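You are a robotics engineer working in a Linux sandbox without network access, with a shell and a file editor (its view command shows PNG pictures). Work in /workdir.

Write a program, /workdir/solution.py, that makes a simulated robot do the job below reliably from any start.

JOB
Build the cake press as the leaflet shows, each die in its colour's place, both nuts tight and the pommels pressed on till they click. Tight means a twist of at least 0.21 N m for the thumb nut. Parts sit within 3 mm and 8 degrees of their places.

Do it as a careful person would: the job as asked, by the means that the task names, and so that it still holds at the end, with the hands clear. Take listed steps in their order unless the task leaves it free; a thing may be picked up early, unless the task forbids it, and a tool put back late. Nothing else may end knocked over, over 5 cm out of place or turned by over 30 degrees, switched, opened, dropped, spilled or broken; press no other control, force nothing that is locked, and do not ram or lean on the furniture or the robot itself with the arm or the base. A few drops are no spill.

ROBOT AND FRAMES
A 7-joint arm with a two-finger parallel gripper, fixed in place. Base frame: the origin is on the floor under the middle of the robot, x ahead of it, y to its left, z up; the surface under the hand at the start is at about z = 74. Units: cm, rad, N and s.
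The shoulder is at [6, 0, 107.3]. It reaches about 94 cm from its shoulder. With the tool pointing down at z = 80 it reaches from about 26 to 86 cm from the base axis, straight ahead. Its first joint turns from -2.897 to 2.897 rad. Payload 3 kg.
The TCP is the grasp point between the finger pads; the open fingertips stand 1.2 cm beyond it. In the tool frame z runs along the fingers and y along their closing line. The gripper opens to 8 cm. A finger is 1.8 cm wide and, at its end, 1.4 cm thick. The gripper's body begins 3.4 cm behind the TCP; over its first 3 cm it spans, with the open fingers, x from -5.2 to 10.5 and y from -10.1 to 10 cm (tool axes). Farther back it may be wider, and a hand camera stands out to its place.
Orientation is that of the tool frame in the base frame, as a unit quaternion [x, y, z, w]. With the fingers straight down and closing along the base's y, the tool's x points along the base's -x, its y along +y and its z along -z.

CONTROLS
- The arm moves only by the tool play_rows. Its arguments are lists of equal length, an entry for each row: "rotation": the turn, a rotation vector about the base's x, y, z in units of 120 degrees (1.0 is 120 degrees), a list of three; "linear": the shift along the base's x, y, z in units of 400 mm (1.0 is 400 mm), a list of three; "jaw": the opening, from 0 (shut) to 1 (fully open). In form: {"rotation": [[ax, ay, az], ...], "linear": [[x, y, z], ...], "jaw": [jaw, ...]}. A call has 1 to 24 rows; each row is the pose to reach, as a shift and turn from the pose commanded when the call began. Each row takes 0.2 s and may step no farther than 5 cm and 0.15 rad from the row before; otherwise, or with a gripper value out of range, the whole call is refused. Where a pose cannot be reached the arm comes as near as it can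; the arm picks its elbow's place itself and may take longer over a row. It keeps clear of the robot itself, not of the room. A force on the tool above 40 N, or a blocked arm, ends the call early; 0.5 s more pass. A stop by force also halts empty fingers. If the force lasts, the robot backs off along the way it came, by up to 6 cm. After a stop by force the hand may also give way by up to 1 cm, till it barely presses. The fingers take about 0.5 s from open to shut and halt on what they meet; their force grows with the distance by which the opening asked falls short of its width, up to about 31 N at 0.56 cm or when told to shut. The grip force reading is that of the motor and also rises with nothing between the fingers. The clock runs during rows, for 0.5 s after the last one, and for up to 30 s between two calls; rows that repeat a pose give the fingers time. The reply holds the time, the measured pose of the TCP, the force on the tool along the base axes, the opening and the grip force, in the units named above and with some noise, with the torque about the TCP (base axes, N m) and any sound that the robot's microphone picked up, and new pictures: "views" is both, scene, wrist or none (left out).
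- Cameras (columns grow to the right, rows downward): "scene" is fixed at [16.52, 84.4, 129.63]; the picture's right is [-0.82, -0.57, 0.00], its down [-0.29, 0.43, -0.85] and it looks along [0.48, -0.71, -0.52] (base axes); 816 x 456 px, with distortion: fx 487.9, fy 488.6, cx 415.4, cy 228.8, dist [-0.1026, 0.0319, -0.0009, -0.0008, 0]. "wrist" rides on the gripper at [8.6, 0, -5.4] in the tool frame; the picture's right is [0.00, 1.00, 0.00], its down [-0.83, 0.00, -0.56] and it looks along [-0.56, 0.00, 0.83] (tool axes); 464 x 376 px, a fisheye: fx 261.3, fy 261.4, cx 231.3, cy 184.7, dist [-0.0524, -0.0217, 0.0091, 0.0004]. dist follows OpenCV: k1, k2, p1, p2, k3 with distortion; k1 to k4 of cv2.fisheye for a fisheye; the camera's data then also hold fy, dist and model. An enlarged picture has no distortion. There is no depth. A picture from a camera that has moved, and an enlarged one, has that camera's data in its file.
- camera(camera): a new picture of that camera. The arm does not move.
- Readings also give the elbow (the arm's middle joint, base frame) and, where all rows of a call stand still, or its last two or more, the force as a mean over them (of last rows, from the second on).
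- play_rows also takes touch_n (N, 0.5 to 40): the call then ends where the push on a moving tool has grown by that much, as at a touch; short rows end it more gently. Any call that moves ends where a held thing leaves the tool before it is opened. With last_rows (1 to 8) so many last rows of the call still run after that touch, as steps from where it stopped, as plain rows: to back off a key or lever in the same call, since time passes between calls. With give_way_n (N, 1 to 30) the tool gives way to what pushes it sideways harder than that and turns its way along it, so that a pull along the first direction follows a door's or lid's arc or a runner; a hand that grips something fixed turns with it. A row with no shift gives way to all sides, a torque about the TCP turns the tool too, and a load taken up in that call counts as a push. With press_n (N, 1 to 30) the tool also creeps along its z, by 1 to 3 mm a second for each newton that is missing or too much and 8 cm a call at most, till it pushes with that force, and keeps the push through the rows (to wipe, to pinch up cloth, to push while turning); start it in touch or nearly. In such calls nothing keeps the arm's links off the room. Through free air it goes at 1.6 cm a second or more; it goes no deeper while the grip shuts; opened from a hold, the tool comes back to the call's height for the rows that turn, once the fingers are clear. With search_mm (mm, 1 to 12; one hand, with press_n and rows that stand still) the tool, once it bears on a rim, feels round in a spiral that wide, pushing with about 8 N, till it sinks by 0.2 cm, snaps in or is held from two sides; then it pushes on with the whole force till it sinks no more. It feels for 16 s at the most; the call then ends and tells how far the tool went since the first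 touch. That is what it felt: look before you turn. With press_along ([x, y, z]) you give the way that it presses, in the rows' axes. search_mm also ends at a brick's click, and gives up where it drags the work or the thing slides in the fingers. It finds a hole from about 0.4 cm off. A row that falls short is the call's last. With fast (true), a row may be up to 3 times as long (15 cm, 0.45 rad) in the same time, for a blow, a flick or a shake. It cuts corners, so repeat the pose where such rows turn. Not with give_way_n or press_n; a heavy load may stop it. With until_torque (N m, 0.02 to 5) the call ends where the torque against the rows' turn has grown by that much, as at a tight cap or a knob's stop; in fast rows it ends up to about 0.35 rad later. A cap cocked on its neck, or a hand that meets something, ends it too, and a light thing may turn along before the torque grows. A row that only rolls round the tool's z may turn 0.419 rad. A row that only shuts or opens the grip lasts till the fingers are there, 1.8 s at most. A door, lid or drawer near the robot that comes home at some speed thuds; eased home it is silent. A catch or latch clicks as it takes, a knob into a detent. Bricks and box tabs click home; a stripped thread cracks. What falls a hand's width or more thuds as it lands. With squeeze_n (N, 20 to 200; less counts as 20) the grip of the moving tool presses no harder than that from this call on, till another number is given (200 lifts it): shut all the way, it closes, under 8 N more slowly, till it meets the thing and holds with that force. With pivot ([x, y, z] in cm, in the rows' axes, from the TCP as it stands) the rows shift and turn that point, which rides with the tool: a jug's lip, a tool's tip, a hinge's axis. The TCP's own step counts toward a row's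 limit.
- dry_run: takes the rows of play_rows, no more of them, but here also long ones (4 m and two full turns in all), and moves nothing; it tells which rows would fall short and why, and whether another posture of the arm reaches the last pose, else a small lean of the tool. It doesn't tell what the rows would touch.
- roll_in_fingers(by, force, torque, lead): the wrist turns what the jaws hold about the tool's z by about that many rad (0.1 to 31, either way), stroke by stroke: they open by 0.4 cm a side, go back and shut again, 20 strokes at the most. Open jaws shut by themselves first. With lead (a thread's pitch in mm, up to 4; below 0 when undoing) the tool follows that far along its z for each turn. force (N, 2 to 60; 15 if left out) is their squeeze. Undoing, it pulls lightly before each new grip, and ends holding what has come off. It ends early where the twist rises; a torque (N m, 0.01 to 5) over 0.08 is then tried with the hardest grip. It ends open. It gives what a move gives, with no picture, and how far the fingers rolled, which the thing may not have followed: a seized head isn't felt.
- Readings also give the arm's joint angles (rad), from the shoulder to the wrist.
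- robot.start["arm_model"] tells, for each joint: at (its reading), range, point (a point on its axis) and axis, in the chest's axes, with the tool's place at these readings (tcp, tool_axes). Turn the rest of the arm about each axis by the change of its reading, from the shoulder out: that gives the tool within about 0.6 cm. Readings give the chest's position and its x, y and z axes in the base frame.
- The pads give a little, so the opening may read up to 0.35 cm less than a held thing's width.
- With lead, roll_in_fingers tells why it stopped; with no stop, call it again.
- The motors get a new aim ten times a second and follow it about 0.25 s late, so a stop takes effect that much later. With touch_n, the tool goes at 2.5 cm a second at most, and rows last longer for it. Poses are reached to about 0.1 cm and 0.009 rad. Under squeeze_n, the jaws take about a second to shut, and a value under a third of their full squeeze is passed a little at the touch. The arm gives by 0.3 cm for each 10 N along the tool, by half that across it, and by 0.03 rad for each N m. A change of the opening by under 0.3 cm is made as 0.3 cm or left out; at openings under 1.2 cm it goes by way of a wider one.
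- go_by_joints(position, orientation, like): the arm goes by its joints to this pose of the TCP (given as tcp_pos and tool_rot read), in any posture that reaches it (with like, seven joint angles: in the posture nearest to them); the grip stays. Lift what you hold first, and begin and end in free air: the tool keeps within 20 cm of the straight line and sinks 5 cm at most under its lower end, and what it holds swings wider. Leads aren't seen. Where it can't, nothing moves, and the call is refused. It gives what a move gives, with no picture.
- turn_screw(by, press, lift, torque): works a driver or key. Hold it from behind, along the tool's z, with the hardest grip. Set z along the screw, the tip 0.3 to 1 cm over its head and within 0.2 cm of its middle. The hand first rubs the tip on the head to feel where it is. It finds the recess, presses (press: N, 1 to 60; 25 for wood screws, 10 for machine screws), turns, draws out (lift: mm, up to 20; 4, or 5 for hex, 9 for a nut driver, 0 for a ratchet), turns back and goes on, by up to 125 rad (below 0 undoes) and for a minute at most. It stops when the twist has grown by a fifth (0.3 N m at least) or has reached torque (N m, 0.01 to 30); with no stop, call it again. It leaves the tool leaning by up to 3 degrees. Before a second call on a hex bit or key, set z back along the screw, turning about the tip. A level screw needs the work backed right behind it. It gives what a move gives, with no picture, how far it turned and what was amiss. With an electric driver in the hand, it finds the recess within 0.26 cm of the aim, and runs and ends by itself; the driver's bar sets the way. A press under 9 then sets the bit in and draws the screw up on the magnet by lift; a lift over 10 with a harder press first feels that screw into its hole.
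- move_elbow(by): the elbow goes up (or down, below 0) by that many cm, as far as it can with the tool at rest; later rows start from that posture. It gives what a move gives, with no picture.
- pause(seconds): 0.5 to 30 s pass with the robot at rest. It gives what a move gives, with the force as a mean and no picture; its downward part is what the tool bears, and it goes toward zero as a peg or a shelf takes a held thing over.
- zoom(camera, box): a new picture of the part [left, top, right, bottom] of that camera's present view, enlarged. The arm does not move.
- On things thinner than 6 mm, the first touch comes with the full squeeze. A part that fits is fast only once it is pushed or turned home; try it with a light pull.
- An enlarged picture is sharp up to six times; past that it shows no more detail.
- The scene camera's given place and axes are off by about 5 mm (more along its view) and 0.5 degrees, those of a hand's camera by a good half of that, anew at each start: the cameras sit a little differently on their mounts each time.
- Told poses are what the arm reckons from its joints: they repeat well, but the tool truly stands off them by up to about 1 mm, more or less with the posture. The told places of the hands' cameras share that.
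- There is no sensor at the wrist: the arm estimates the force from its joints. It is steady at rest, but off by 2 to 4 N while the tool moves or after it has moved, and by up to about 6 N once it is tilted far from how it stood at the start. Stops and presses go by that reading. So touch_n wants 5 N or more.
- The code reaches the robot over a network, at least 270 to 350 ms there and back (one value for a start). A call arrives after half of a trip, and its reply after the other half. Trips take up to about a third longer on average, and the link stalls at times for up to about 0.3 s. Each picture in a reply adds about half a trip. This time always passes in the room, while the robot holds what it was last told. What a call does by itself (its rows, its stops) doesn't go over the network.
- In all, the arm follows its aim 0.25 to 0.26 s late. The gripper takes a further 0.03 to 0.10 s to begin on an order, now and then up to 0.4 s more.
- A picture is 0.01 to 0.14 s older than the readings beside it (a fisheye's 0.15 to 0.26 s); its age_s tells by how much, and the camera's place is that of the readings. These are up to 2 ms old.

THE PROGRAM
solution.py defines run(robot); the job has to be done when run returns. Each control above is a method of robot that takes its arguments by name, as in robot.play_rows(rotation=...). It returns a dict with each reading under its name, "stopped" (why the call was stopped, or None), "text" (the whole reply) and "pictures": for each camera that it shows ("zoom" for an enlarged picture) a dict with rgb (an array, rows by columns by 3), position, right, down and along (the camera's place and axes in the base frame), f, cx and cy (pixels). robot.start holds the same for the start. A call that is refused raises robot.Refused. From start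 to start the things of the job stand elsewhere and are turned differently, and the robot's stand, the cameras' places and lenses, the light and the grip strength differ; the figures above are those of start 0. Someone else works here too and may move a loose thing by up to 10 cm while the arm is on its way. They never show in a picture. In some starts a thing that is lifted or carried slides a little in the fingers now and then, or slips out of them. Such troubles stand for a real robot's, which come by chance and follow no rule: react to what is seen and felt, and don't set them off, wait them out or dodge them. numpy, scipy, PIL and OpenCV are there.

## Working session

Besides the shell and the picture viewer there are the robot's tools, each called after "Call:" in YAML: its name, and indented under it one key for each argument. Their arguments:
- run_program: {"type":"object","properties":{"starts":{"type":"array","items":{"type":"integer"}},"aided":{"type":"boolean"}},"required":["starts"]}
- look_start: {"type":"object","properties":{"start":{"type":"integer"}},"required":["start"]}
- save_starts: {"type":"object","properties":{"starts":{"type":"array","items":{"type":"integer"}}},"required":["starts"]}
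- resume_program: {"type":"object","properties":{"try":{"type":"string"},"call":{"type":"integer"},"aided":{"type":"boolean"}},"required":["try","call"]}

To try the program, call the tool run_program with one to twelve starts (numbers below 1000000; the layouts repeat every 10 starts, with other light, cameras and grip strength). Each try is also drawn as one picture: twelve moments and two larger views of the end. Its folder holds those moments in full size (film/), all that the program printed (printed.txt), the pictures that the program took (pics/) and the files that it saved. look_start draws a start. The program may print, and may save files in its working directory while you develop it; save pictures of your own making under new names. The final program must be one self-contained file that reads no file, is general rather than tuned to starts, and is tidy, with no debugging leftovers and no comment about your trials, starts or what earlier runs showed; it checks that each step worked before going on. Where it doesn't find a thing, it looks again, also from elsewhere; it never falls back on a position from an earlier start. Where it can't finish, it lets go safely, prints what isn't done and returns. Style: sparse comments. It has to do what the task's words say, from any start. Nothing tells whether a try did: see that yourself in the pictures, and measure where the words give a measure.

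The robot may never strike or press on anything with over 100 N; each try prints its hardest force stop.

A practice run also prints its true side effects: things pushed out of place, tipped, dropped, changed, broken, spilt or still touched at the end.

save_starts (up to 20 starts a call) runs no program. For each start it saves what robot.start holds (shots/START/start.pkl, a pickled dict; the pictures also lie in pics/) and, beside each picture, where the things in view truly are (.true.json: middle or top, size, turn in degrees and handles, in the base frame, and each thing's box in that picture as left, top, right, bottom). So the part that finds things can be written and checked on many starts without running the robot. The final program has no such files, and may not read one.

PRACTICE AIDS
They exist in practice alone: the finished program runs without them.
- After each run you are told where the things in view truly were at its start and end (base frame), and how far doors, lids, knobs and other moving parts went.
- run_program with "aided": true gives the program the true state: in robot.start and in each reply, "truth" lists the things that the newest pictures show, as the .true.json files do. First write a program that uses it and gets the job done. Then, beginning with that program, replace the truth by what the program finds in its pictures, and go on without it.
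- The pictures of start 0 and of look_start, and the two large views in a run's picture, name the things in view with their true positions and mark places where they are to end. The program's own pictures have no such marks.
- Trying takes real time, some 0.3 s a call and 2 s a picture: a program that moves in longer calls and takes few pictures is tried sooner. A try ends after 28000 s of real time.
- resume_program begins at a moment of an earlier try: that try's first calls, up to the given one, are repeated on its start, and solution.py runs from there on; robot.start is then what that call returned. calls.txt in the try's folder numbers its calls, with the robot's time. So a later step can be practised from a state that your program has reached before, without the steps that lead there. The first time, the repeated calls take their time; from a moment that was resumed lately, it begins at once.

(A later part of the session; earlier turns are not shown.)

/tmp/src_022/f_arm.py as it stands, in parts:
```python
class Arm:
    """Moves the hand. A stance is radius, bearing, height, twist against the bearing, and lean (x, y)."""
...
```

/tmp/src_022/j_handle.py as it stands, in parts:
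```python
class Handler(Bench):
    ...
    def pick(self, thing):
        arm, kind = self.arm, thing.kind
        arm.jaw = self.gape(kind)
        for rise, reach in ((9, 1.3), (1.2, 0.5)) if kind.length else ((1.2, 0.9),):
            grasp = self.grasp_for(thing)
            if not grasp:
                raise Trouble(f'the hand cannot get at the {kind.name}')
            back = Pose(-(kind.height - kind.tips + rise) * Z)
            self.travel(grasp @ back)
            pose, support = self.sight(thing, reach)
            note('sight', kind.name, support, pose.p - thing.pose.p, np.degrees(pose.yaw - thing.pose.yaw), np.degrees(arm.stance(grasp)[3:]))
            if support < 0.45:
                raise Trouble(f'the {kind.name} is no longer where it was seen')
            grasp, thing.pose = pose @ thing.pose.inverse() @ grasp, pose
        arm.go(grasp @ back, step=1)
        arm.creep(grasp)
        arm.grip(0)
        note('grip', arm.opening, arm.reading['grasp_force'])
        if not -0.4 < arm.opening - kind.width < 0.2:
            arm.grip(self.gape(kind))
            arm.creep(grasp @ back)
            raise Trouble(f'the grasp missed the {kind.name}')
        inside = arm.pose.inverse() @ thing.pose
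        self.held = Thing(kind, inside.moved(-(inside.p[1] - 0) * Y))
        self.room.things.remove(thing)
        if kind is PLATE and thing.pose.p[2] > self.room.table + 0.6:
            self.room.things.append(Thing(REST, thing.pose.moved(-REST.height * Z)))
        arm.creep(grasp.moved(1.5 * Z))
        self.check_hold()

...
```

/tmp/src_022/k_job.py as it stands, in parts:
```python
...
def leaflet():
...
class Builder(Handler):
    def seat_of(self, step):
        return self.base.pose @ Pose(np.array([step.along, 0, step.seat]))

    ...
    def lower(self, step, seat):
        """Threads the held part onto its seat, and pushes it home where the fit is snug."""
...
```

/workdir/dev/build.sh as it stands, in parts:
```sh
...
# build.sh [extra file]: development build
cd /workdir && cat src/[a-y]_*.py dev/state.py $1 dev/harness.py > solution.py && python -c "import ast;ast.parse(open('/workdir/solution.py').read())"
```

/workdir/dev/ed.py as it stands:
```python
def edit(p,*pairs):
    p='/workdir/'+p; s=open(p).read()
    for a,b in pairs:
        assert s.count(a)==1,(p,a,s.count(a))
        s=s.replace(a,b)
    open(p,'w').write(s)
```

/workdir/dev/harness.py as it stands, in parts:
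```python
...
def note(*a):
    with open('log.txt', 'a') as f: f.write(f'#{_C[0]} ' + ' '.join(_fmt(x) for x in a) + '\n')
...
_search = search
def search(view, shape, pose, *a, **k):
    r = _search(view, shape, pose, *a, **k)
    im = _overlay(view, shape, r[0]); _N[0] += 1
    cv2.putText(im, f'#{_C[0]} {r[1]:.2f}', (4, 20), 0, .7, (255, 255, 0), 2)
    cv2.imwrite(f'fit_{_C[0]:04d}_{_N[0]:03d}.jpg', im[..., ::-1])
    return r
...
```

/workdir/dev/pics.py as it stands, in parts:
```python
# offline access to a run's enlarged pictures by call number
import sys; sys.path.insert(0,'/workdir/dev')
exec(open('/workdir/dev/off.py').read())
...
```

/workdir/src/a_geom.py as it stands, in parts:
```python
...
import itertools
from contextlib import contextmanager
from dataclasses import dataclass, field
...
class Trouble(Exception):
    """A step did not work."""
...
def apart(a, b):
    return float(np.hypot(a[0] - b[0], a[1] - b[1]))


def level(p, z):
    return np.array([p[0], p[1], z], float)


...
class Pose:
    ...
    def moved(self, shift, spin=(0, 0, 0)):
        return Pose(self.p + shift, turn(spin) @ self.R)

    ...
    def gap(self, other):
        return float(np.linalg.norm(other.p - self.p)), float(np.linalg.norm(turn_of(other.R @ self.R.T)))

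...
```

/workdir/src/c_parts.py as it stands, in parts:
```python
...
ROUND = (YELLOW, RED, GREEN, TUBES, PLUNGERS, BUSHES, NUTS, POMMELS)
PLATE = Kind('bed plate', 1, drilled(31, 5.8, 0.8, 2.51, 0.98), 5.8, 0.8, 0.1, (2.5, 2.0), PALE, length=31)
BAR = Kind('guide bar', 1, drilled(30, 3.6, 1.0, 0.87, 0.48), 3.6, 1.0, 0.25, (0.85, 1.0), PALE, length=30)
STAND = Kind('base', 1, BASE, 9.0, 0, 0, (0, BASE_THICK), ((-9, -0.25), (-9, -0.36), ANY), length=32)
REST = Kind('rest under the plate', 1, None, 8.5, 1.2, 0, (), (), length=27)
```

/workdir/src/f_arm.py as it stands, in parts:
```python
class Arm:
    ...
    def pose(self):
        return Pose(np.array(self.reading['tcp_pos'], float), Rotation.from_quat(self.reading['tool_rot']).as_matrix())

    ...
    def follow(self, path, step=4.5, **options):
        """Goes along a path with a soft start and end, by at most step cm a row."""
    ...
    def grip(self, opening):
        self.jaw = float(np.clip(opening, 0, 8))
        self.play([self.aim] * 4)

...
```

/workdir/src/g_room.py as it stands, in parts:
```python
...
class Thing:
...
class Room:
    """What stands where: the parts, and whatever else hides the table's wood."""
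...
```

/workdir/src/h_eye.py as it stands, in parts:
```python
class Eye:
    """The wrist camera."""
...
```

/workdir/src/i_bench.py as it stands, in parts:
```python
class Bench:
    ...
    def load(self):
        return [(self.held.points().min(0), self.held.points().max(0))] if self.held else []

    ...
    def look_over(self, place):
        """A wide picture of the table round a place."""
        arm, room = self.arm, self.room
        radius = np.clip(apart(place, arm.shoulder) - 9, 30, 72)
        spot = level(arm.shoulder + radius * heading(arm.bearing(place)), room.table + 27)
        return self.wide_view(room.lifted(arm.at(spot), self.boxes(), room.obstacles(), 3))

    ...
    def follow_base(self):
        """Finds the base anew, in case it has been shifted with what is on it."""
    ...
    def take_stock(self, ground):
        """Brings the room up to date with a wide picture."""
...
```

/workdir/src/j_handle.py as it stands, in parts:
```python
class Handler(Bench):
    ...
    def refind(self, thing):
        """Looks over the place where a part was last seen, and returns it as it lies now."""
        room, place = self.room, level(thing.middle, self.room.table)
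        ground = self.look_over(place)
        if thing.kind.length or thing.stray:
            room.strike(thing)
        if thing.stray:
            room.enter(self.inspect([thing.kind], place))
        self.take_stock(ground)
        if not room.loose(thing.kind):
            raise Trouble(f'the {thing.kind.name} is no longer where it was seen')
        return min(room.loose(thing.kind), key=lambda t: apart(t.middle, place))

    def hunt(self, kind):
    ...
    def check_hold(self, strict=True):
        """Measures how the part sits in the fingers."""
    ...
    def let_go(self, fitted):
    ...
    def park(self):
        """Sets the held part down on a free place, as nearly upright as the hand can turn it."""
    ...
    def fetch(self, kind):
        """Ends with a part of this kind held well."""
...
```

```bash
cd /workdir; ls /tmp/src_022; cat /tmp/src_022/k_job.py; ls runs
```

```text
a_geom.py
b_shapes.py
c_parts.py
d_view.py
e_map.py
f_arm.py
g_room.py
h_eye.py
i_bench.py
j_handle.py
k_job.py


@dataclass
class Step:
    """One part going on; heights are those of its underside over the base's top."""
    kind: Kind
    along: float
    seat: float
    rims: tuple             # heights at which it has to enter something, the first one first
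    top: object             # what shows of it when it sits
    target: object = None   # what shows of its seat
    target_at: float = 0.0
    tap: float = 0.0        # the opening at which the fingertips can press on it

    @property
    def entry(self):
        return self.rims[0]


def leaflet():
    stations, stem_top = (0, -PITCH, PITCH), RED.height + PLUNGERS.height
    bar_top = SHOULDER + BAR.height
    return [Step(PLATE, 0, 0, (STUD_TOP, SHOULDER), PLATE.shape),
            *(Step(kind, x, 0, (PLATE.height, PEG.height), DIE_TOP, PEG)
              for kind, x in zip((RED, YELLOW, GREEN), stations)),
            *(Step(TUBES, x, 0, (RED.height, PLATE.height), TUBE_TOP, DIE_TOP, tap=3.4) for x in stations),
            *(Step(PLUNGERS, x, RED.height, (TUBES.height,), STEM_TOP, TUBE_TOP) for x in stations),
            Step(BAR, 0, SHOULDER, (stem_top, STUD_TOP), BAR.shape),
            *(Step(BUSHES, x, SHOULDER, (stem_top, bar_top), FLANGE, STEM_TOP, RED.height, 1.4) for x in stations),
            *(Step(NUTS, x, bar_top, (STUD_TOP,), NUT, STUD) for x in (-SPAN, SPAN)),
            *(Step(POMMELS, x, stem_top - 1.5, (stem_top,), POMMEL, STEM_TOP, RED.height) for x in stations)]


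class Builder(Handler):

    def seat_of(self, step):
        return self.base.pose @ Pose(np.array([step.along, 0, step.seat]))

    def turned_for(self, step):
        """The held part's pose on its seat, turned so that the hand has most room."""
        seat, held = self.seat_of(step), self.held
        if held.kind.length:
            choices = [seat.moved(0, spin * Z) for spin in (0, np.pi)]
        else:
            choices = [seat.moved(0, spin * Z) for spin in np.radians(np.arange(0, 360, 5))]
        hands = [self.holding(pose) for pose in choices]
        twists = [self.arm.stance(hand)[3] for hand in hands]
        boxes = hand_boxes(min(held.kind.width + 1.2, 8))
        but = [t for t in self.room.things if t.fitted and t.covers(seat.p, 0)]
        hand = self.room.best([(h, 0.1 * abs(t - 0.3) + 0.2 * (t > 2.9)) for h, t in zip(hands, twists)], boxes, but)
        if not hand:
            raise Trouble(f'the hand has no room to fit the {held.kind.name}')
        return hand @ held.pose

    def aim_round(self, step):
        """Measures, from just beside it, where a round part has to go."""
        seat = self.turned_for(step)
        hand = self.holding(seat.moved((step.entry - step.seat + 2.5) * Z))
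        hand = hand.moved(-4.5 * hand.R[:, 0])
        self.travel(self.room.lifted(hand, self.boxes(), self.room.obstacles(unknown=False), 2.0))
        target = self.base.pose @ Pose(np.array([step.along, 0, step.target_at]))
        centre = level(target.p, self.base.pose.p[2] + step.entry)
        view = self.eye.look(ball(centre, min(step.target.radius, step.kind.width / 2) + 0.9), self.load())
        pose, support = search(view, step.target, target, [0.5, 0.5, 0.05, 0, 0, 0], [(X, 0.45), (Y, 0.45)], 0.04)
        note('target', step.kind.name, support, self.base.pose.R.T @ (pose.p - target.p), np.degrees(self.arm.stance(hand)[3]))
        if support < 0.4:
            raise Trouble(f'the seat of the {step.kind.name} is not as expected')
        return seat.moved(pose.p - target.p)

    def aim_long(self, step):
        return self.turned_for(step)

    def height(self):
        return (self.arm.pose @ self.held.pose).p[2] - self.base.pose.p[2]

    def at_height(self, pose, height):
        """The hand's pose that holds the part straight over this pose, at a height above the base."""
        return self.holding(Pose(level(pose.p, self.base.pose.p[2] + height), pose.R))

    def bear_down(self, goal, force):
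        """Goes down to the goal and on, until the hand pushes with this force."""
        arm = self.arm
        goal = goal.moved(-(0.4 + 0.06 * force) * Z)
        return arm.follow([goal], max(0.12, arm.aim.gap(goal)[0] / 23.5), touch_n=force)

    def lower(self, step, seat):
        """Threads the held part onto its seat, and pushes it home where the fit is snug."""
        arm = self.arm
        self.travel(self.at_height(seat, step.entry + 1.0))
        self.check_hold()
        arm.go(self.at_height(seat, step.entry + 0.35), step=0.4)
        centre = Pose(self.seat_of(step).p, seat.R)
        path = [self.at_height(seat, step.entry - 0.3)]
        if step.kind is BUSHES:
            # The stem has some play: the bush draws it into the middle of the bar's hole.
            seat = centre
            path += [self.at_height(seat, step.rims[1] + 0.6)]
        if step.entry - step.seat > 3:
            path += [self.at_height(seat, max(step.seat + 1, step.rims[1] + 0.4))]
        if not arm.follow(path, 0.14, touch_n=6):
            self.bear_down(self.holding(seat), 6)
        note('lowered', step.kind.name, self.height() - step.seat, (arm.pose @ self.held.pose).p - seat.p, arm.reading['wrist_force'])
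        if step.kind is NUTS:
            return
        if self.height() > step.seat + 0.12 and any(abs(self.height() - rim) < 0.15 for rim in step.rims):
            arm.play([arm.aim] * 3, press_n=12, search_mm=2.5)
            note('searched', self.height() - step.seat, arm.reading['stopped'])
        if self.height() > step.seat + 0.12:
            self.bear_down(self.at_height(arm.pose @ self.held.pose, step.seat), 24)
            note('pushed', self.height() - step.seat, (arm.pose @ self.held.pose).p - seat.p, arm.reading.keys(), arm.reading['text'][-300:])
            arm.go(arm.aim.moved(level(self.holding(centre).p - arm.aim.p, 0.05)), step=0.1)

    def seen_on_seat(self, step, thing):
        """Looks at a part that was put on; returns by how much it stands proud, or None if it is not there."""
        seat = Pose(self.seat_of(step).p, thing.pose.R)
        rise = min(step.entry - step.seat, 2.0)
        points = Thing(step.kind, seat).points()
        points = points[points[:, 2] > seat.p[2] + step.kind.height - 2]
        view = self.eye.look(np.vstack([points + shift for shift in ball(rise / 2 * Z, 0.3 + rise / 2)]))
        pose, support = search(view, step.top, seat.moved((rise / 2 - 0.1) * Z), [0.1, 0.1, 0.3, 0, 0, 0.01],
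                               [(X, 0.16), (Y, 0.16), (Z, rise / 2 + 0.2)], 0.08)
        note('seated', step.kind.name, support, self.base.pose.R.T @ (pose.p - seat.p))
        if support < 0.4 or apart(pose.p, seat.p) > 0.4:
            return None
        thing.pose = pose
        return pose.p[2] - seat.p[2]

    def tap(self, step, thing, force):
        """Presses on a part with the fingertips; returns by how much it then stands proud."""
        arm, top = self.arm, thing.pose.p + step.kind.height * Z
        hand = Pose(top + 1.2 * Z, turn(swing(arm.aim.R[:, 2], -Z)) @ arm.aim.R)
        arm.go(hand.moved(0.7 * Z), step=0.5)
        arm.grip(step.tap)
        self.bear_down(hand.moved((self.seat_of(step).p[2] - thing.pose.p[2]) * Z), force)
        thing.pose.p[2] = arm.pose.p[2] - 1.2 - step.kind.height
        note('tapped', thing.pose.p - self.seat_of(step).p, arm.reading['text'][-300:])
        arm.go(hand.moved(0.8 * Z), step=0.5)
        return thing.pose.p[2] - self.seat_of(step).p[2]

    def screw(self, step):
        arm = self.arm
        thing = Thing(NUTS, arm.pose @ self.held.pose, True)
        grasp = self.held.pose.inverse()
        self.room.things.append(thing)
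        self.held = None
        for by in (6.28, 12.56, 25, 25, 25):
            stopped = arm.call('roll_in_fingers', by=by, force=15, torque=0.3, lead=1.25)
            arm.jaw = arm.opening
            note('rolled', by, arm.reading.keys(), arm.reading['text'])
            arm.grip(4.4)
            self.seen_on_seat(step, thing)
            if stopped:
                break
            arm.go(Pose(level(arm.aim.p, (thing.pose @ grasp).p[2]), arm.aim.R), step=0.3)
        arm.go(arm.aim.moved(2.5 * Z), step=0.5)
        self.seen_on_seat(step, thing)

    def fetch(self, kind):
        if not self.loose(kind):
            raise Trouble(f'no {kind.name} was found')
        near = min(self.loose(kind), key=lambda t: apart(t.pose.p, self.base.pose.p))
        self.pick(self.refind(near))
        if self.held.pose.R[2, 2] > -0.998:
            self.pick(self.park())

    def press_before(self, kind):
        """The press as it will stand when the last part of this kind is fetched."""
        steps = leaflet()
        last = max(i for i, step in enumerate(steps) if step.kind is kind)
        return [Thing(step.kind, self.seat_of(step), True) for step in steps[:last]]

    def park(self):
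        """Stands the held part on a free place nearby, from which the upright hand can take it in its turn."""
        arm, room, held = self.arm, self.room, self.held
        part = arm.pose @ held.pose
        part = Pose(level(part.p, room.table), turn(swing(part.R[:, 2], Z)) @ part.R)
        free, outline, choices = room.open_table(), held.outline()[::3], []
        for shift in grid((X, 33, 1.5), (Y, 33, 1.5)):
            if 33 < apart(part.p + shift, arm.shoulder) < 75:
                for spin in (0, -0.2, 0.2, -0.5, 0.5) if held.kind.length else (0,):
                    pose = part.moved(shift, (arm.bearing(part.p + shift) - arm.bearing(part.p) + spin) * Z)
                    gap = free(pose.out(outline))
                    if gap > 1.5:
                        choices.append((0.1 * np.linalg.norm(shift) + abs(spin) - min(gap, 5), pose))
        boxes = hand_boxes(self.gape(held.kind))
        for margin, (_, pose) in itertools.product((1.5, 0.3), sorted(choices, key=lambda c: c[0])[:300]):
            hand = self.holding(pose)
            with room.imagining(self.press_before(held.kind)):
                if arm.reaches(hand) and room.clearance(hand, boxes, room.obstacles()) > margin:
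                    break
        else:
            raise Trouble(f'there is no free place for the {held.kind.name}')
        self.travel(hand.moved(1.5 * Z))
        self.check_hold()
        arm.follow([self.holding(pose.moved(-0.7 * Z))], 0.1, touch_n=5)
        note('set down', (arm.pose @ held.pose).p, part.p, margin)
        thing = self.let_go(False)
        thing.pose = Pose(level(thing.pose.p, room.table), turn(thing.pose.yaw * Z))
        return thing

    def make_room(self):
        """Moves the parts aside that the growing press would keep the hand from."""
        kinds = list(dict.fromkeys(step.kind for step in leaflet()))
        for i, kind in enumerate(kinds):
            for thing in self.loose(kind):
                gone = [t for earlier in kinds[:i] for t in self.loose(earlier)]
                with self.room.imagining(self.press_before(kind), gone):
                    hemmed_in = not self.grasp_for(thing, 0.8)
                if hemmed_in:
                    note('make room', kind.name, thing.pose.p)
                    self.pick(self.refind(thing))
                    self.park()

    def fit_part(self, step):
        self.fetch(step.kind)
        self.lower(step, self.aim_long(step) if step.kind.length else self.aim_round(step))
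        if step.kind is NUTS:
            return self.screw(step)
        thing = self.let_go(True)
        proud = self.seen_on_seat(step, thing)
        if proud is None:
            raise Trouble(f'the {step.kind.name} is not on its seat')
        if step.kind is POMMELS:
            self.tap(step, thing, 30)
            self.seen_on_seat(step, thing)
        elif proud > 0.15 and self.tap(step, thing, 30) > 0.2:
            raise Trouble(f'the {step.kind.name} did not go home')

    def recover(self):
        """After a mishap, leaves the hand empty and clear of things."""
        arm, held = self.arm, self.held
        if held and arm.opening < held.kind.width - 0.5:
            self.room.things.append(Thing(held.kind, Pose(level(arm.pose.p, self.room.table))))
            self.held = None
        arm.follow([arm.aim.moved(3 * Z)], 0.5, touch_n=8)
002_start3
003_start4
004_start0
005_start0
005_start1
005_start2
005_start3
005_start4
005_start5
005_start6
005_start7
005_start8
005_start9
006_start0
007_start0
008_start0
009_start0
010_start0
011_start0
012_start0
013_start0
014_start0
015_start0
016_start0
017_start0
018_start0
019_start0
020_start0
021_start0
022_start1
022_start2
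022_start3
022_start5
023_start1
```

View /workdir/start0/pics/000_scene.png

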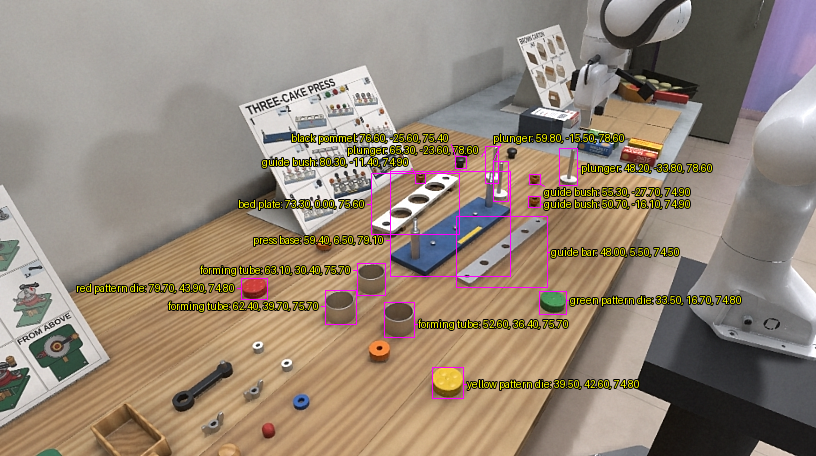

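```bash
cd /workdir; cat > /tmp/e1.py <<'EOF'
import sys; sys.path.insert(0,'/workdir/dev')
from ed import edit
s=open('/workdir/src/k_job.py').read()
i=s.index('    def on_seat(self, step):')
s=s[:i]+'''    def on_seat(self, step):
        return next((t for t in self.room.things
                     if t.kind is step.kind and t.fitted and apart(t.pose.p, self.seat_of(step).p) < 2), None)

    def fit_part(self, step):
        thing = self.on_seat(step)
        if thing:
            top = self.seat_of(step).p + (min(step.entry - step.seat, 2) + step.kind.height) * Z
            self.hover(step, top, min(step.kind.width + 1.2, 8))
        else:
            self.fetch(step.kind)
            self.arm.sounds = ''
            if not any(self.lower(step, self.aim(step)) for _ in range(2)):
                raise Trouble(f'the {step.kind.name} did not go onto its seat')
            thing = self.let_go(True)
        self.finish(step, thing)

    def recover(self, step):
        """After a mishap: draws back, sets down what the hand still holds, and looks for what it has lost."""
        arm = self.arm
        if self.held and not arm.loaded:
            lost, self.held = arm.pose @ self.held.pose, None
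            if step and apart(lost.p, self.seat_of(step).p) < 2 and not self.on_seat(step):
                self.room.things.append(Thing(step.kind, self.seat_of(step), fitted=True))
            else:
                self.mislaid = lost.p
        arm.follow([arm.aim @ Pose(-2.5 * Z)], 0.5, touch_n=8)
        if self.held:
            self.check_hold(strict=False)
            self.park()
        arm.jaw = 8.0 if arm.pose.p[2] > self.room.table + 18 else arm.jaw
        if self.doubt_base:
            self.doubt_base = False
            self.follow_base()
        if self.mislaid is not None:
            place, self.mislaid = self.mislaid, None
            self.take_stock(self.look_over(place))

    def persist(self, action, step=None):
        """Does something, and after a mishap sets things right and tries again."""
        for attempt in range(self.TRIES):
            try:
                if attempt:
                    self.recover(step)
                return action(step) if step else action()
            except Trouble as trouble:
                note('TROUBLE', trouble)
                print(f'Try {attempt + 1}: {trouble}.')
        raise Trouble(f'{self.TRIES} tries failed')

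    def build(self):
        for action in (self.gauge, self.survey, self.make_room):
            self.persist(action)
        while self.steps:
            note('STEP', _dump(self, f'state{19 - len(self.steps):02d}.pkl'))
            self.persist(self.fit_part, self.steps[0])
            self.steps.pop(0)

    def withdraw(self):
        """Ends with the hand empty and well above the table."""
        arm = self.arm
        with suppress(Trouble):
            if arm.loaded:
                self.park()
        with suppress(Trouble):
            if arm.loaded:
                arm.follow([Pose(level(arm.aim.p, self.room.table), arm.aim.R)], 0.5, touch_n=5)
                self.let_go(False)
        with suppress(Trouble):
            arm.follow([arm.aim.moved(max(self.room.table + 28 - arm.aim.p[2], 0) * Z)], 1)
            arm.grip(8)


def run(robot):
    builder = Builder(robot)
    try:
        builder.build()
        print('The press is built.')
    except Trouble as trouble:
        print(f'Stopped, as {trouble}. Not fitted: {", ".join(step.kind.name for step in builder.steps)}.')
    finally:
        builder.withdraw()
'''
open('/workdir/src/k_job.py','w').write(s)
edit('src/k_job.py',
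("    TWIST, LEAD = 0.32, 1.25\n","    TWIST, LEAD, TRIES = 0.32, 1.25, 7\n"),
("        self.mislaid = None\n\n    def seat_of","        self.steps, self.mislaid, self.doubt_base = leaflet(), None, False\n\n    def seat_of"),
("""            raise Trouble(f'the seat of the {kind.name} is not as expected')""","""            self.doubt_base = True
            raise Trouble(f'the seat of the {kind.name} is not as expected')"""),
("""            self.room.things.remove(thing)
            self.mislaid = seat.p
            raise Trouble(f'the {step.kind.name} is not on its seat')
        thing.pose = pose
""","""            if thing.stray:
                self.room.things.remove(thing)
                self.mislaid = seat.p
            thing.stray = self.doubt_base = True
            raise Trouble(f'the {step.kind.name} was not seen on its seat')
        thing.pose, thing.stray = pose, False
"""),
("""                raise Trouble(f'the {step.kind.name} did not go onto its seat')""","""                self.doubt_base = True
                raise Trouble(f'the {step.kind.name} did not go onto its seat')"""),
)
edit('src/a_geom.py',("from contextlib import contextmanager","from contextlib import contextmanager, suppress"))
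edit('dev/harness.py',("def search(view, shape, pose, *a, **k):\n    r = _search(view, shape, pose, *a, **k)","def search(view, shape, poses, *a, **k):\n    r = _search(view, shape, poses, *a, **k)"))
EOF
python /tmp/e1.py
cat > dev/state.py <<'EOF'

_KINDS = {k.name: k for k in (*ROUND, PLATE, BAR, STAND, REST)}
def _dump(b, name):
    import pickle
    th = lambda t: (t.kind.name, t.pose.p, t.pose.R, t.fitted, t.stray, t.support)
    pickle.dump(dict(mount=(b.eye.mount.p, b.eye.mount.R), axes=b.eye.axes, lens=(b.eye.lens, b.eye.distortion, b.eye.size), table=b.room.table, things=[th(t) for t in b.room.things],
        held=th(b.held) if b.held else None, seen=b.room.seen, wood=b.room.wood, clutter=b.room.clutter, aim=(b.arm.aim.p, b.arm.aim.R), jaw=b.arm.jaw, shoulder=b.arm.shoulder, left=len(b.steps)), open(name, 'wb'))
    return name
def _load(robot, name, cls):
    import pickle
    d = pickle.load(open(name, 'rb')); th = lambda t: Thing(_KINDS[t[0]], Pose(t[1], t[2]), *t[3:])
    b = cls.__new__(cls); a = b.arm = Arm.__new__(Arm); e = b.eye = Eye.__new__(Eye)
    a.robot, a.reading, a.jaw, a.aim, a.shoulder = robot, robot.start, d['jaw'], Pose(*d['aim']), d['shoulder']
    a.loaded, a.sounds, a.shunned = bool(d['held']), '', []
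    if 'tcp_pos' not in a.reading: a.reading = robot.pause(seconds=0.5)
    if a.aim.gap(a.pose)[0] > 0.5: note('DIVERGED', a.aim.p, a.pose.p); a.aim = a.pose
    e.arm, e.axes, e.mount = a, d['axes'], Pose(*d['mount']); e.lens, e.distortion, e.size = d['lens']
    r = b.room = Room(a, d['table']); r.things = [th(t) for t in d['things']]; r.seen, r.wood, r.clutter = d['seen'], d['wood'], d['clutter']
    b.base = [t for t in r.things if t.kind is STAND][0]; b.held = th(d['held']) if d['held'] else None
    b.surveyed, b.mislaid, b.doubt_base, b.steps = True, None, False, leaflet()[19 - d.get('left', 19):]
    return b
EOF
: > dev/t_job.py
grep -n "pose.tilt > 0.1\|fitted" src/j_handle.py | head -20; dev/build.sh dev/t_job.py && echo built; sed -n 1,12p runs/022_start5/texts.txt | cut -c1-600; grep -n -i "left the tool\|slip" runs/*/raw.txt | cut -c1-260 | head -20
```

```text
152:    def let_go(self, fitted):
154:        thing = Thing(held.kind, arm.pose @ held.pose, fitted)
211:        settled.stray = not settled.kind.length and (self.held.stray or pose.tilt > 0.1)
225:        others = [t for t in self.room.things if t is not thing and not t.fitted and t.kind not in (STAND, REST)]
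built
#1 play_rows
clock: 1.7
tcp_pos: [26.19, 33.01, 111.98]
tool_rot: [0.0, 1.0, 0.0, 0.0]
wrist_force: [-1.2, -1.3, -1.8]
ft_torque: [-0.02, -0.06, -0.01]
opening: 7.99
grasp_force: 0.1
joint angles: [0.983, -0.532, 0.033, 2.47, 0.019, 1.204, 1.007]
elbow: [0.8, -7.31, 138.69]
joints allow a turn about the tool's z of: [1.396, -5.585]
chest position: [-0.0, 0.01, 107.31]
runs/012_start0/raw.txt:65:#65 play_rows 15 {} 288.9 [41.64 15.32 81.11] [0 0.4 1.7] 0 24.2 [0.782 0.168 -0.325 2.744 0.227 0.248 -0.6] stopped in row 6: the held thing left the tool; the commanded pose is now the measured one
runs/019_start0/raw.txt:227:#227 play_rows 10 {} 599.4 [46.41 4.27 85.15] [-0.6 0.4 1.2] 0 23.6 [0.836 0.07 -0.707 2.704 0.113 0.391 -1.407] stopped in row 4: the held thing left the tool; the commanded pose is now the measured one
runs/022_start5/raw.txt:100:#100 play_rows 4 {'touch_n': 8} 169.8 [73.92 5.77 78.06] [-0.4 -1 -2.1] 0 22.2 [-0.127 0.829 0.239 1.637 -0.271 0.707 -1.309] stopped in row 4: the held thing left the tool; the commanded pose is now the measured one
```

Call:
run_program:
  starts: [4,6,7]

```text
start 4: the program ran to its end; ended at 1821 s after 990 calls; force stops 0; side effects: none; picture: runs/024_start4/film.png
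truly, at the start (base frame, cm): press base middle [67.8, 2.5, 79.1], turned -88.0 degrees; bed plate middle [81.1, 8.1, 75.6], turned -89.0 degrees; guide bar middle [48.0, 21.0, 74.5], turned -142.0 degrees; yellow pattern die middle [73.7, 30.7, 74.8], turned -90.0 degrees; forming tube middle [64.5, 40.5, 75.7], turned 56.0 degrees; plunger middle [71.4, -27.3, 78.6], turned -112.0 degrees; guide bush middle [71.0, -17.7, 74.9], turned 159.0 degrees; red pattern die middle [68.6, 47.5, 74.8], turned -89.0 degrees; forming tube middle [52.3, 39.2, 75.7], turned -7.0 degrees; plunger middle [61.5, -28.1, 78.6], turned -146.0 degrees; guide bush middle [59.7, -9.1, 74.9], turned -173.0 degrees; green pattern die middle [88.1, 32.4, 74.8], turned 72.0 degrees; forming tube middle [65.3, 24.0, 75.7], turned -80.0 degrees; plunger middle [60.1, -19.9, 78.6], turned 15.0 degrees; guide bush middle [77.4, -14.3, 74.9], turned -166.0 degrees; black pommel middle [84.4, -16.4, 75.4], turned 105.0 degrees
truly, at the end (base frame, cm): press base middle [67.8, 2.5, 79.1], turned -88.0 degrees; bed plate middle [67.8, 2.4, 76.0], turned 92.0 degrees; guide bar middle [48.0, 21.0, 74.5], turned -142.0 degrees; yellow pattern die middle [67.6, 10.2, 76.4], turned 176.0 degrees; forming tube middle [65.2, 40.1, 75.7], turned 60.0 degrees; plunger middle [71.4, -27.3, 78.6], turned -112.0 degrees; guide bush middle [71.0, -17.7, 74.9], turned 159.0 degrees; red pattern die middle [67.8, 2.5, 76.4], turned -123.0 degrees; forming tube middle [52.3, 39.2, 75.7], turned -7.0 degrees; plunger middle [61.5, -28.1, 78.6], turned -146.0 degrees; guide bush middle [59.7, -9.1, 74.9], turned -173.0 degrees; green pattern die middle [88.1, 32.4, 74.8], turned 72.0 degrees; forming tube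 middle [54.4, 14.4, 75.7], turned -82.0 degrees; plunger middle [60.1, -19.9, 78.6], turned 15.0 degrees; guide bush middle [77.4, -14.3, 74.9], turned -166.0 degrees; black pommel middle [84.4, -16.4, 75.4], turned 105.0 degrees
Try 1: the tube is no longer where it was seen.
Try 2: the part slipped out of the fingers.
Try 3: the part slipped out of the fingers.
Try 4: the green die could not be stood upright.
Try 5: the green die could not be stood upright.
Try 6: the green die could not be stood upright.
Try 7: the green die could not be stood upright.
Stopped, as 7 tries failed. Not fitted: green die, tube, tube, tube, plunger, plunger, plunger, guide bar, bush, bush, bush, thumb nut, thumb nut, pommel, pommel, pommel.

start 6: the program ran to its end; ended at 1424 s after 590 calls; force stops 0; side effects: none; picture: runs/024_start6/film.png
truly, at the start (base frame, cm): press base middle [40.9, -48.0, 79.1], turned -135.0 degrees; bed plate middle [48.2, -55.2, 75.6], turned -138.0 degrees; guide bar middle [33.0, -39.4, 74.5], turned -133.0 degrees; yellow pattern die middle [52.3, -26.9, 74.8], turned -169.0 degrees; forming tube middle [81.5, -43.7, 75.7], turned 123.0 degrees; plunger middle [27.3, -71.2, 78.6], turned -147.0 degrees; guide bush middle [16.2, -67.3, 74.9], turned -177.0 degrees; red pattern die middle [33.7, -26.5, 74.8], turned -122.0 degrees; forming tube middle [56.2, -15.4, 75.7], turned -168.0 degrees; plunger middle [16.4, -77.1, 78.6], turned -128.0 degrees; guide bush middle [12.8, -34.8, 74.9], turned -151.0 degrees; green pattern die middle [67.3, -38.0, 74.8], turned 83.0 degrees; forming tube middle [35.5, -16.1, 75.7], turned 150.0 degrees; plunger middle [22.6, -64.2, 78.6], turned -167.0 degrees; guide bush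 middle [11.1, -54.2, 74.9], turned 155.0 degrees; black pommel middle [30.8, -84.4, 75.4], turned 32.0 degrees
truly, at the end (base frame, cm): press base middle [40.9, -48.0, 79.1], turned -135.0 degrees; bed plate middle [40.9, -48.0, 76.0], turned 45.0 degrees; guide bar middle [41.0, -48.0, 82.3], turned -135.0 degrees; forming tube middle [35.4, -53.5, 77.3], turned 118.0 degrees; plunger middle [46.5, -42.5, 81.9], turned -117.0 degrees; guide bush middle [35.5, -53.5, 82.7], turned 173.0 degrees; forming tube middle [46.4, -42.4, 77.3], turned 91.0 degrees; plunger middle [35.4, -53.5, 81.8], turned -102.0 degrees; guide bush middle [46.5, -42.5, 82.7], turned -94.0 degrees; forming tube middle [41.0, -48.0, 77.3], turned 124.0 degrees; plunger middle [40.9, -47.9, 81.8], turned -125.0 degrees; guide bush middle [41.0, -47.9, 82.7], turned -123.0 degrees; black pommel middle [30.8, -84.4, 75.4], turned 32.0 degrees; black pommel middle [46.6, -42.5, 86.7], turned 152.0 degrees; black pommel middle [40.9, -47.9, 86.6], turned -35.0 degrees; thumb nut middle [31.4, -57.6, 83.6], turned -119.0 degrees
Try 1: the hand met something on its way.
Try 1: the hand cannot get at the pommel.
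Try 2: the hand cannot get at the pommel.
Try 3: the hand cannot get at the pommel.
Try 4: the hand cannot get at the pommel.
Try 5: the hand cannot get at the pommel.
Try 6: the hand cannot get at the pommel.
Try 7: the hand cannot get at the pommel.
Stopped, as 7 tries failed. Not fitted: pommel.

start 7: the program ran to its end; ended at 1433 s after 609 calls; force stops 0; side effects: none; picture: runs/024_start7/film.png
truly, at the start (base frame, cm): press base middle [67.3, 9.3, 79.1], turned -88.0 degrees; bed plate middle [79.4, 17.3, 75.6], turned -96.0 degrees; guide bar middle [50.3, 7.6, 74.5], turned 121.0 degrees; yellow pattern die middle [51.9, 44.8, 74.8], turned -170.0 degrees; forming tube middle [48.5, 27.7, 75.7], turned -87.0 degrees; plunger middle [55.4, -14.2, 78.6], turned 4.0 degrees; guide bush middle [62.2, -11.9, 74.9], turned -176.0 degrees; red pattern die middle [78.4, 39.3, 74.8], turned -163.0 degrees; forming tube middle [41.5, 43.5, 75.7], turned 143.0 degrees; plunger middle [77.2, -10.9, 78.6], turned 44.0 degrees; guide bush middle [48.2, -21.7, 74.9], turned -54.0 degrees; green pattern die middle [59.9, 54.3, 74.8], turned 174.0 degrees; forming tube middle [69.7, 37.4, 75.7], turned 176.0 degrees; plunger middle [70.2, -20.8, 78.6], turned -102.0 degrees; guide bush middle [57.8, -24.2, 74.9], turned 68.0 degrees; black pommel middle [71.9, -28.6, 75.4], turned -39.0 degrees
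truly, at the end (base frame, cm): press base middle [67.3, 9.3, 79.1], turned -88.0 degrees; bed plate middle [67.3, 9.4, 76.0], turned -88.0 degrees; guide bar middle [67.3, 9.4, 82.3], turned -88.0 degrees; forming tube middle [67.2, 9.3, 77.3], turned -111.0 degrees; plunger middle [67.0, 17.2, 81.8], turned 38.0 degrees; guide bush middle [67.3, 9.4, 82.7], turned -156.0 degrees; forming tube middle [67.6, 1.6, 77.3], turned 136.0 degrees; plunger middle [67.3, 9.4, 81.9], turned 63.0 degrees; guide bush middle [67.6, 1.6, 82.7], turned -10.0 degrees; forming tube middle [67.0, 17.2, 77.3], turned -177.0 degrees; plunger middle [67.5, 1.6, 81.8], turned -81.0 degrees; guide bush middle [67.0, 17.2, 82.7], turned 111.0 degrees; black pommel middle [67.4, 9.4, 86.7], turned -2.0 degrees; black pommel middle [67.5, 1.6, 86.6], turned -43.0 degrees; black pommel middle [67.0, 17.2, 86.6], turned -124.0 degrees; thumb nut middle [66.8, 22.8, 83.6], turned 163.0 degrees
Try 1: the part slipped out of the fingers.
Try 1: the part slipped out of the fingers.
Try 1: the yellow die is no longer where it was seen.
Try 1: the part slipped out of the fingers.
Try 1: the part slipped out of the fingers.
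The press is built.
```

```bash
cd /workdir; cat runs/024_start4/log.txt | cut -c1-230 | head -150
```

```text
#13 feel stopped in row 21: the force on the tool changed by as much as was asked; the commanded pose now lies on the row's line, as far along as the tool got [69.86 2.43 76.79] [0.6 -1.4 1.3] [69.944 2.401 75.904]
#32 calibrated 9 0.026 [8.152 0.088 -4.933] [0.224 0.136 -0.084] [67.81 2.413 75.59] -88.277
#36 inspect [53.431 -37.713 73.99] [[pommel 0 0.96 73]]
#37 inspect [61.5 -28.05 73.99] [[plunger 0 0.89 91]]
#38 inspect [60.078 -19.941 73.99] [[plunger 0 0.93 149]]
#41 inspect [65.165 23.858 73.99] [[tube 0 0.8 83]]
#42 inspect [59.515 -9.107 73.99] [[bush 0 0.79 90] [thumb nut 0 0.34 -18]]
#45 inspect [52.096 39.134 73.99] [[tube 0 0.8 99]]
#48 inspect [68.475 47.611 73.99] [[red die 0 0.76 70]]
#51 inspect [88.144 32.446 73.99] [[green die 0 0.72 60]]
#52 inspect [79.115 37.47 73.99] [[thumb nut 0 0.97 82]]
#53 inspect [73.707 30.764 73.99] [[yellow die 0 0.73 62]]
#54 inspect [88.342 24.888 73.99] [[thumb nut 0 0.96 80]]
#55 inspect [64.368 40.356 73.99] [[tube 0 0.62 51]]
#56 inspect [72.87 66.204 73.99] [[bush 0 0.37 -24] [pommel 0 0.4 -7]]
#59 inspect [84.502 -16.464 73.99] [[pommel 0 0.87 59]]
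#60 inspect [71.07 -17.613 73.99] [[bush 0 0.72 72] [thumb nut 0 0.4 -7]]
#61 inspect [77.326 -14.137 73.99] [[bush 0 0.76 83] [thumb nut 0 0.38 -11]]
#64 inspect [68.956 -34.323 73.99] [[pommel 0 0.95 56]]
#65 inspect [71.441 -27.226 73.99] [[plunger 0 0.88 130] [tube 0 0.28 -51]]
#67 make room thumb nut [88.336 24.857 73.955]
#72 sight thumb nut 0.993 [-0.07 0.08 -0.097] [-0 0 0] [160 -1.681 -29.953]
#75 grip 3.12 36.7
#77 hold thumb nut 0.96 [-0.893 -0.005 1.459] [-0.057 -0.002 -0.036] [0.003 0.11 -0] 3.12
#77 park [50.685 4.04 73.992] 0.124 0 [99.903 -28.978 -7.764]
#80 hold thumb nut 0.991 [-0.922 0 1.494] [-0.029 0.005 0.036] [-0.015 -0.121 0] 3.04
#81 set down [-0.014 0.078 -0.107] stopped in row 13: the force on the tool changed by as much as was asked; the commanded pose now lies on the row's line, as far along as the tool got [0.264 0.459 -0.098 2.41 -1.162 0.52 -0.559]
#83 STEP state00.pkl
#88 sight bed plate 0.992 [0.059 0.138 -0.044] [-0 0 -0.734] [86.022 0 -0]
#91 sight bed plate 0.984 [-0.001 -0.007 -0.002] [-0 -0 0.032] [85.188 0 -0]
#94 grip 5.74 36.8
#96 hold bed plate 0.932 [-0.012 0.008 1.323] [-0.009 0.008 -0.003] [-0.039 0.081 -0.003] 5.74
#99 target bed plate 0.892 [-0.039 0.002 -0.033] -99.885
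#102 hold bed plate 0.837 [0.007 0.001 1.321] [0.019 -0.007 -0.002] [0.124 0.199 0.014] 5.74
#105 lowered bed plate -0.031 [-0.005 0.02 -0.031] [1.1 0.1 1.3]
#108 seated bed plate 0.935 [-0.023 0.017 -0.005]
#108 STEP state01.pkl
#113 sight red die 0.892 [-0.107 -0.063 -0.032] [-0 0 0] [15 0 -0]
#116 grip 4.24 37.3
#118 hold red die 0.977 [0.037 0.006 2.05] [0.031 0.005 -0.016] [-0.104 0.209 -0] 4.24
#121 target red die 0.983 [-0.026 -0.051 0.073] 15.483
#124 hold red die 0.905 [0.055 0.009 2.041] [0.017 0.002 -0.008] [-0.01 0.2 -0] 4.24
#127 lowered red die -0.002 [0.051 -0.003 -0.075] [-0.4 0.4 2.4]
#130 seated red die 0.88 [-0.048 0.046 -0.059]
#130 STEP state02.pkl
#135 sight yellow die 0.832 [-0.093 -0.026 -0.008] [-0 0 0] [15 0 -0]
#138 grip 4.23 37.1
#140 hold yellow die 0.935 [0.026 -0.005 2.046] [0.043 -0.004 -0.038] [-0.069 0.17 -0] 4.23
#142 target yellow die 0.958 [-0.036 -0.055 0.078] -59.829
#145 hold yellow die 0.927 [0.046 -0.014 2.04] [0.02 -0.008 -0.005] [0.234 0.249 0] 4.23
#148 lowered yellow die -0.03 [0.026 -0.007 -0.109] [1.2 0.5 1.5]
#151 seated yellow die 0.847 [-0.017 -0.006 0.01]
#151 STEP state03.pkl
#158 sight thumb nut 0.981 [-0.125 -0.006 -0.012] [0 -0 -0] [15 10.057 -11.129]
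#161 grip 3.12 36.9
#163 hold thumb nut 0.966 [0.796 0.006 1.278] [0.408 -0 -0.235] [0.069 1.213 0.001] 3.12
#163 park [45.685 53.634 74.04] 3.163 0 [14.908 12.095 -4.766]
#166 hold thumb nut 0.959 [0.785 0.008 1.281] [-0.011 0.003 0.003] [0.02 0.058 0] 3.12
#167 set down [0.027 0.052 0.106] stopped in row 12: the force on the tool changed by as much as was asked; the commanded pose now lies on the row's line, as far along as the tool got [0.757 0.808 0.166 1.838 -0.168 0.29 -0.182]
#176 sight tube 0.726 [-0.031 -0.053 -0.002] [0 -0 0] [30 0 -0]
#179 grip 4.89 36.2
#181 hold tube 0.829 [0.031 0.007 3.047] [-0.008 -0.005 0.028] [0.126 0.036 -0] 4.89
#181 park [68.255 26.995 73.946] 0.136 0 [30.066 0 0]
#184 hold tube 0.816 [0.032 0.002 3.045] [0.001 -0.004 -0.002] [0.072 0.021 -0] 4.89
#185 set down [0.017 -0.056 -0.051] stopped in row 12: the force on the tool changed by as much as was asked; the commanded pose now lies on the row's line, as far along as the tool got [0.379 0.826 0.035 1.646 -0.044 0.67 -0.499]
#194 sight tube 0.731 [-0.015 -0.005 -0.018] [0 -0 0] [15 0 -0]
#197 grip 4.88 37.8
#199 hold tube 0.76 [-0.025 0.014 3.077] [0.007 0.002 0.018] [-0.015 0.133 0] 4.88
#199 park [68.332 26.91 73.954] 0.317 0 [14.601 0 0]
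#202 hold tube 0.751 [-0.026 0.014 3.076] [-0 0.001 -0.001] [0.018 0.001 -0] 4.88
#203 set down [0.009 0.018 -0.059] stopped in row 13: the force on the tool changed by as much as was asked; the commanded pose now lies on the row's line, as far along as the tool got [0.408 0.826 -0.002 1.648 -0.003 0.668 -0.253
#212 sight tube 0.723 [0.008 -0.014 -0.002] [0 -0 0] [15 0 -0]
#215 grip 4.87 37.3
#217 hold tube 0.726 [-0.025 0.015 3.067] [-0.01 0.005 0.065] [-0.089 0.135 0] 4.87
#217 park [68.367 26.922 73.953] 0.311 0 [14.967 -0 0]
#220 hold tube 0.749 [-0.022 0.019 3.069] [0.003 0.004 0.001] [-0.045 0.084 0] 4.87
#221 set down [0.022 0.026 -0.062] stopped in row 14: the force on the tool changed by as much as was asked; the commanded pose now lies on the row's line, as far along as the tool got [0.408 0.827 -0.002 1.644 -0.003 0.67 -0.258]
#230 sight tube 0.711 [-0.024 -0.027 -0.016] [0 -0 0] [15 0 -0]
#233 grip 4.87 36.6
#235 hold tube 0.775 [-0.05 0.003 2.997] [-0.028 -0.009 0.011] [0.184 0.053 -0] 4.87
#235 park [68.392 27.019 73.945] 0.11 0 [14.787 0 0]
#238 hold tube 0.768 [-0.049 0.002 2.997] [0.001 -0.001 -0] [0.004 0.015 -0] 4.87
#239 set down [0.051 0.025 -0.041] stopped in row 13: the force on the tool changed by as much as was asked; the commanded pose now lies on the row's line, as far along as the tool got [0.41 0.829 -0.002 1.642 0.003 0.668 -0.262]
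#248 sight tube 0.722 [-0.007 -0.033 -0.033] [0 -0 0] [15 0 -0]
#251 grip 4.87 36.6
#253 hold tube 0.768 [-0.041 -0.014 3.037] [0.003 -0.01 0.004] [0.216 0.19 -0] 4.87
#253 park [68.549 27.027 73.954] 0.33 0 [14.931 0.31 -0.392]
#256 hold tube 0.778 [-0.041 -0.011 3.038] [0.001 0.003 0.001] [-0.026 0.022 0] 4.87
#257 set down [0.035 0.031 -0.071] stopped in row 13: the force on the tool changed by as much as was asked; the commanded pose now lies on the row's line, as far along as the tool got [0.408 0.829 0 1.641 0.003 0.665 -0.264]
#266 sight tube 0.719 [-0.043 -0.006 -0.021] [0 -0 0] [15 0 -0]
#269 grip 4.87 36.8
#271 hold tube 0.751 [0.01 -0.01 3.053] [-0.017 -0.005 0.022] [0.086 0.127 -0] 4.87
#271 park [68.516 27.025 73.951] 0.255 0 [14.801 0 0]
#274 hold tube 0.758 [0.009 -0.008 3.054] [-0.001 0.001 0.001] [-0.009 -0.012 -0] 4.87
#275 set down [0.034 -0.012 -0.044] stopped in row 13: the force on the tool changed by as much as was asked; the commanded pose now lies on the row's line, as far along as the tool got [0.41 0.831 -0.002 1.635 0 0.674 -0.258]
#284 sight tube 0.073 [0.284 -0.645 0.008] [-0 0 -0] [15 0 -0]
#284 TROUBLE the tube is no longer where it was seen
#288 inspect [74.193 22.116 73.99] [[tube 0 0.55 30] [tube 90 0.23 -29]]
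#291 inspect [74.013 21.959 73.99] [[tube 0 0.74 83] [tube 90 0.2 -63]]
#294 sight tube 0.784 [-0.052 0.028 0.034] [-0 -0 -0] [-20 0 -0]
#297 grip 4.83 37.1
#299 hold tube 0.865 [-0.03 -0.003 3.025] [-0.026 0.008 0.027] [-0.126 0.068 -0] 4.83
#299 park [54.473 14.447 73.95] 0.233 0 [-19.967 -0.029 -0.499]
#302 hold tube 0.727 [0.037 0.011 3.558] [0.066 0.013 0.533] [-0.188 -0.174 0] 4.81
#303 set down [-0.054 -0.019 0.032] stopped in row 8: the force on the tool changed by as much as was asked; the commanded pose now lies on the row's line, as far along as the tool got [0.401 0.464 -0.094 2.354 0.113 0.319 0.274]
#310 inspect [68.551 27.02 73.99] [[tube 0 0.02 -124] [tube 90 0.03 -109]]
#313 sight tube 0.718 [-0.087 -0.032 0.051] [0 -0 0] [15 0 -0]
#316 grip 4.86 37.2
#318 hold tube 0.682 [-0.005 -0.005 2.966] [0.019 0.002 -0.015] [0.011 -0.211 -0] 4.86
#318 park [64.492 40.548 73.947] 0.157 0 [14.924 -0.381 0.324]
#321 hold tube 0.699 [-0.002 -0.01 2.966] [0.003 -0.005 0] [0.096 0.04 -0] 4.86
#322 set down [-0.012 -0.013 -0.003] stopped in row 12: the force on the tool changed by as much as was asked; the commanded pose now lies on the row's line, as far along as the tool got [0.552 0.92 0.068 1.468 -0.079 0.759 -0.216
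#331 sight tube 0.724 [0.055 0.011 -0.042] [0 -0 -0] [15 0 -0]
#334 grip 4.86 36.7
#336 hold tube 0.763 [-0.018 -0.029 3.086] [-0.039 -0.003 0.014] [0.014 0.124 -0] 4.86
#336 park [64.567 40.566 73.965] 0.574 0 [14.68 0 0]
#339 hold tube 0.702 [0.011 -0.022 3.033] [0.029 0.007 -0.053] [-0.063 -0.264 0] 4.86
#340 set down [-0.008 -0.062 -0.008] stopped in row 13: the force on the tool changed by as much as was asked; the commanded pose now lies on the row's line, as far along as the tool got [0.546 0.918 0.073 1.468 -0.087 0.761 -0.20
#349 sight tube 0.72 [0.03 0.032 -0.029] [0 -0 -0] [15 0 -0]
#352 grip 4.86 36.9
#354 hold tube 0.748 [0.05 -0 2.987] [0.005 0.003 0.038] [-0.074 -0.003 0] 4.86
#354 park [64.55 40.496 73.944] 0.095 0 [14.883 0.38 -0.324]
#355 TROUBLE the part slipped out of the fingers
#359 inspect [65.298 39.236 73.99] [[tube 0 0.71 76] [tube 90 0.22 -57]]
#364 inspect [65.527 39.378 73.99] [[tube 0 0.67 63] [tube 90 0.21 -63]]
#367 sight tube 0.776 [-0.027 -0.01 -0.047] [0 -0 0] [15 0 -0]
#370 grip 4.82 36.7
#372 hold tube 0.822 [-0.055 0.008 3.012] [-0.009 0.013 0.005] [-0.217 0.077 0] 4.82
#372 park [65.473 39.431 73.947] 0.168 0 [15.006 0 -0]
#373 TROUBLE the part slipped out of the fingers
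#377 inspect [65.15 39.348 73.99] [[tube 0 0.69 68] [tube 90 0.22 -56]]
#382 inspect [65.437 39.487 73.99] [[tube 0 0.7 70] [tube 90 0.21 -62]]
#385 sight tube 0.739 [-0.05 -0.004 -0.028] [0 -0 0] [15 0 -0]
#388 grip 4.82 37.2
#390 hold tube 0.803 [-0.012 -0.002 3.008] [-0.041 0.003 0.025] [-0.028 0.105 0] 4.82
#390 park [65.456 39.479 73.947] 0.17 0 [15.102 -0 0]
#393 hold tube 0.836 [-0.015 -0.001 3.009] [-0.002 0.001 0.001] [0.011 -0.017 -0] 4.82
#394 set down [0.072 -0.003 -0.057] stopped in row 14: the force on the tool changed by as much as was asked; the commanded pose now lies on the row's line, as far along as the tool got [0.496 0.929 0.112 1.457 -0.126 0.763 -0.195
#401 inspect [65.529 39.481 73.99] [[tube 0 0.68 67] [tube 90 0.18 -69]]
#404 sight tube 0.73 [-0.023 0.038 0.029] [0 -0 0] [15 0 -0]
#407 grip 4.82 36.5
#409 hold tube 0.793 [0.005 0.012 3.055] [0.057 0.016 0.054] [-0.281 0.197 0] 4.82
#409 park [65.472 39.52 73.953] 0.302 0 [14.984 -0 -0]
#412 hold tube 0.802 [0.007 0.004 3.055] [0.002 -0.007 -0] [0.125 0.031 -0] 4.82
#413 set down [0.057 -0.011 -0.058] stopped in row 12: the force on the tool changed by as much as was asked; the commanded pose now lies on the row's line, as far along as the tool got [0.485 0.93 0.124 1.45 -0.147 0.771 -0.182]
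#420 inspect [65.538 39.511 73.99] [[tube 0 0.66 59] [tube 90 0.19 -67]]
#423 sight tube 0.755 [-0.034 0.01 -0.032] [0 -0 0] [15 0 -0]
#426 grip 4.82 37.1
#428 hold tube 0.778 [0.061 0.014 3.028] [0.005 0.002 0.02] [0.006 0.113 -0] 4.82
#428 park [65.473 39.467 73.952] 0.278 0 [15.37 0 0]
```

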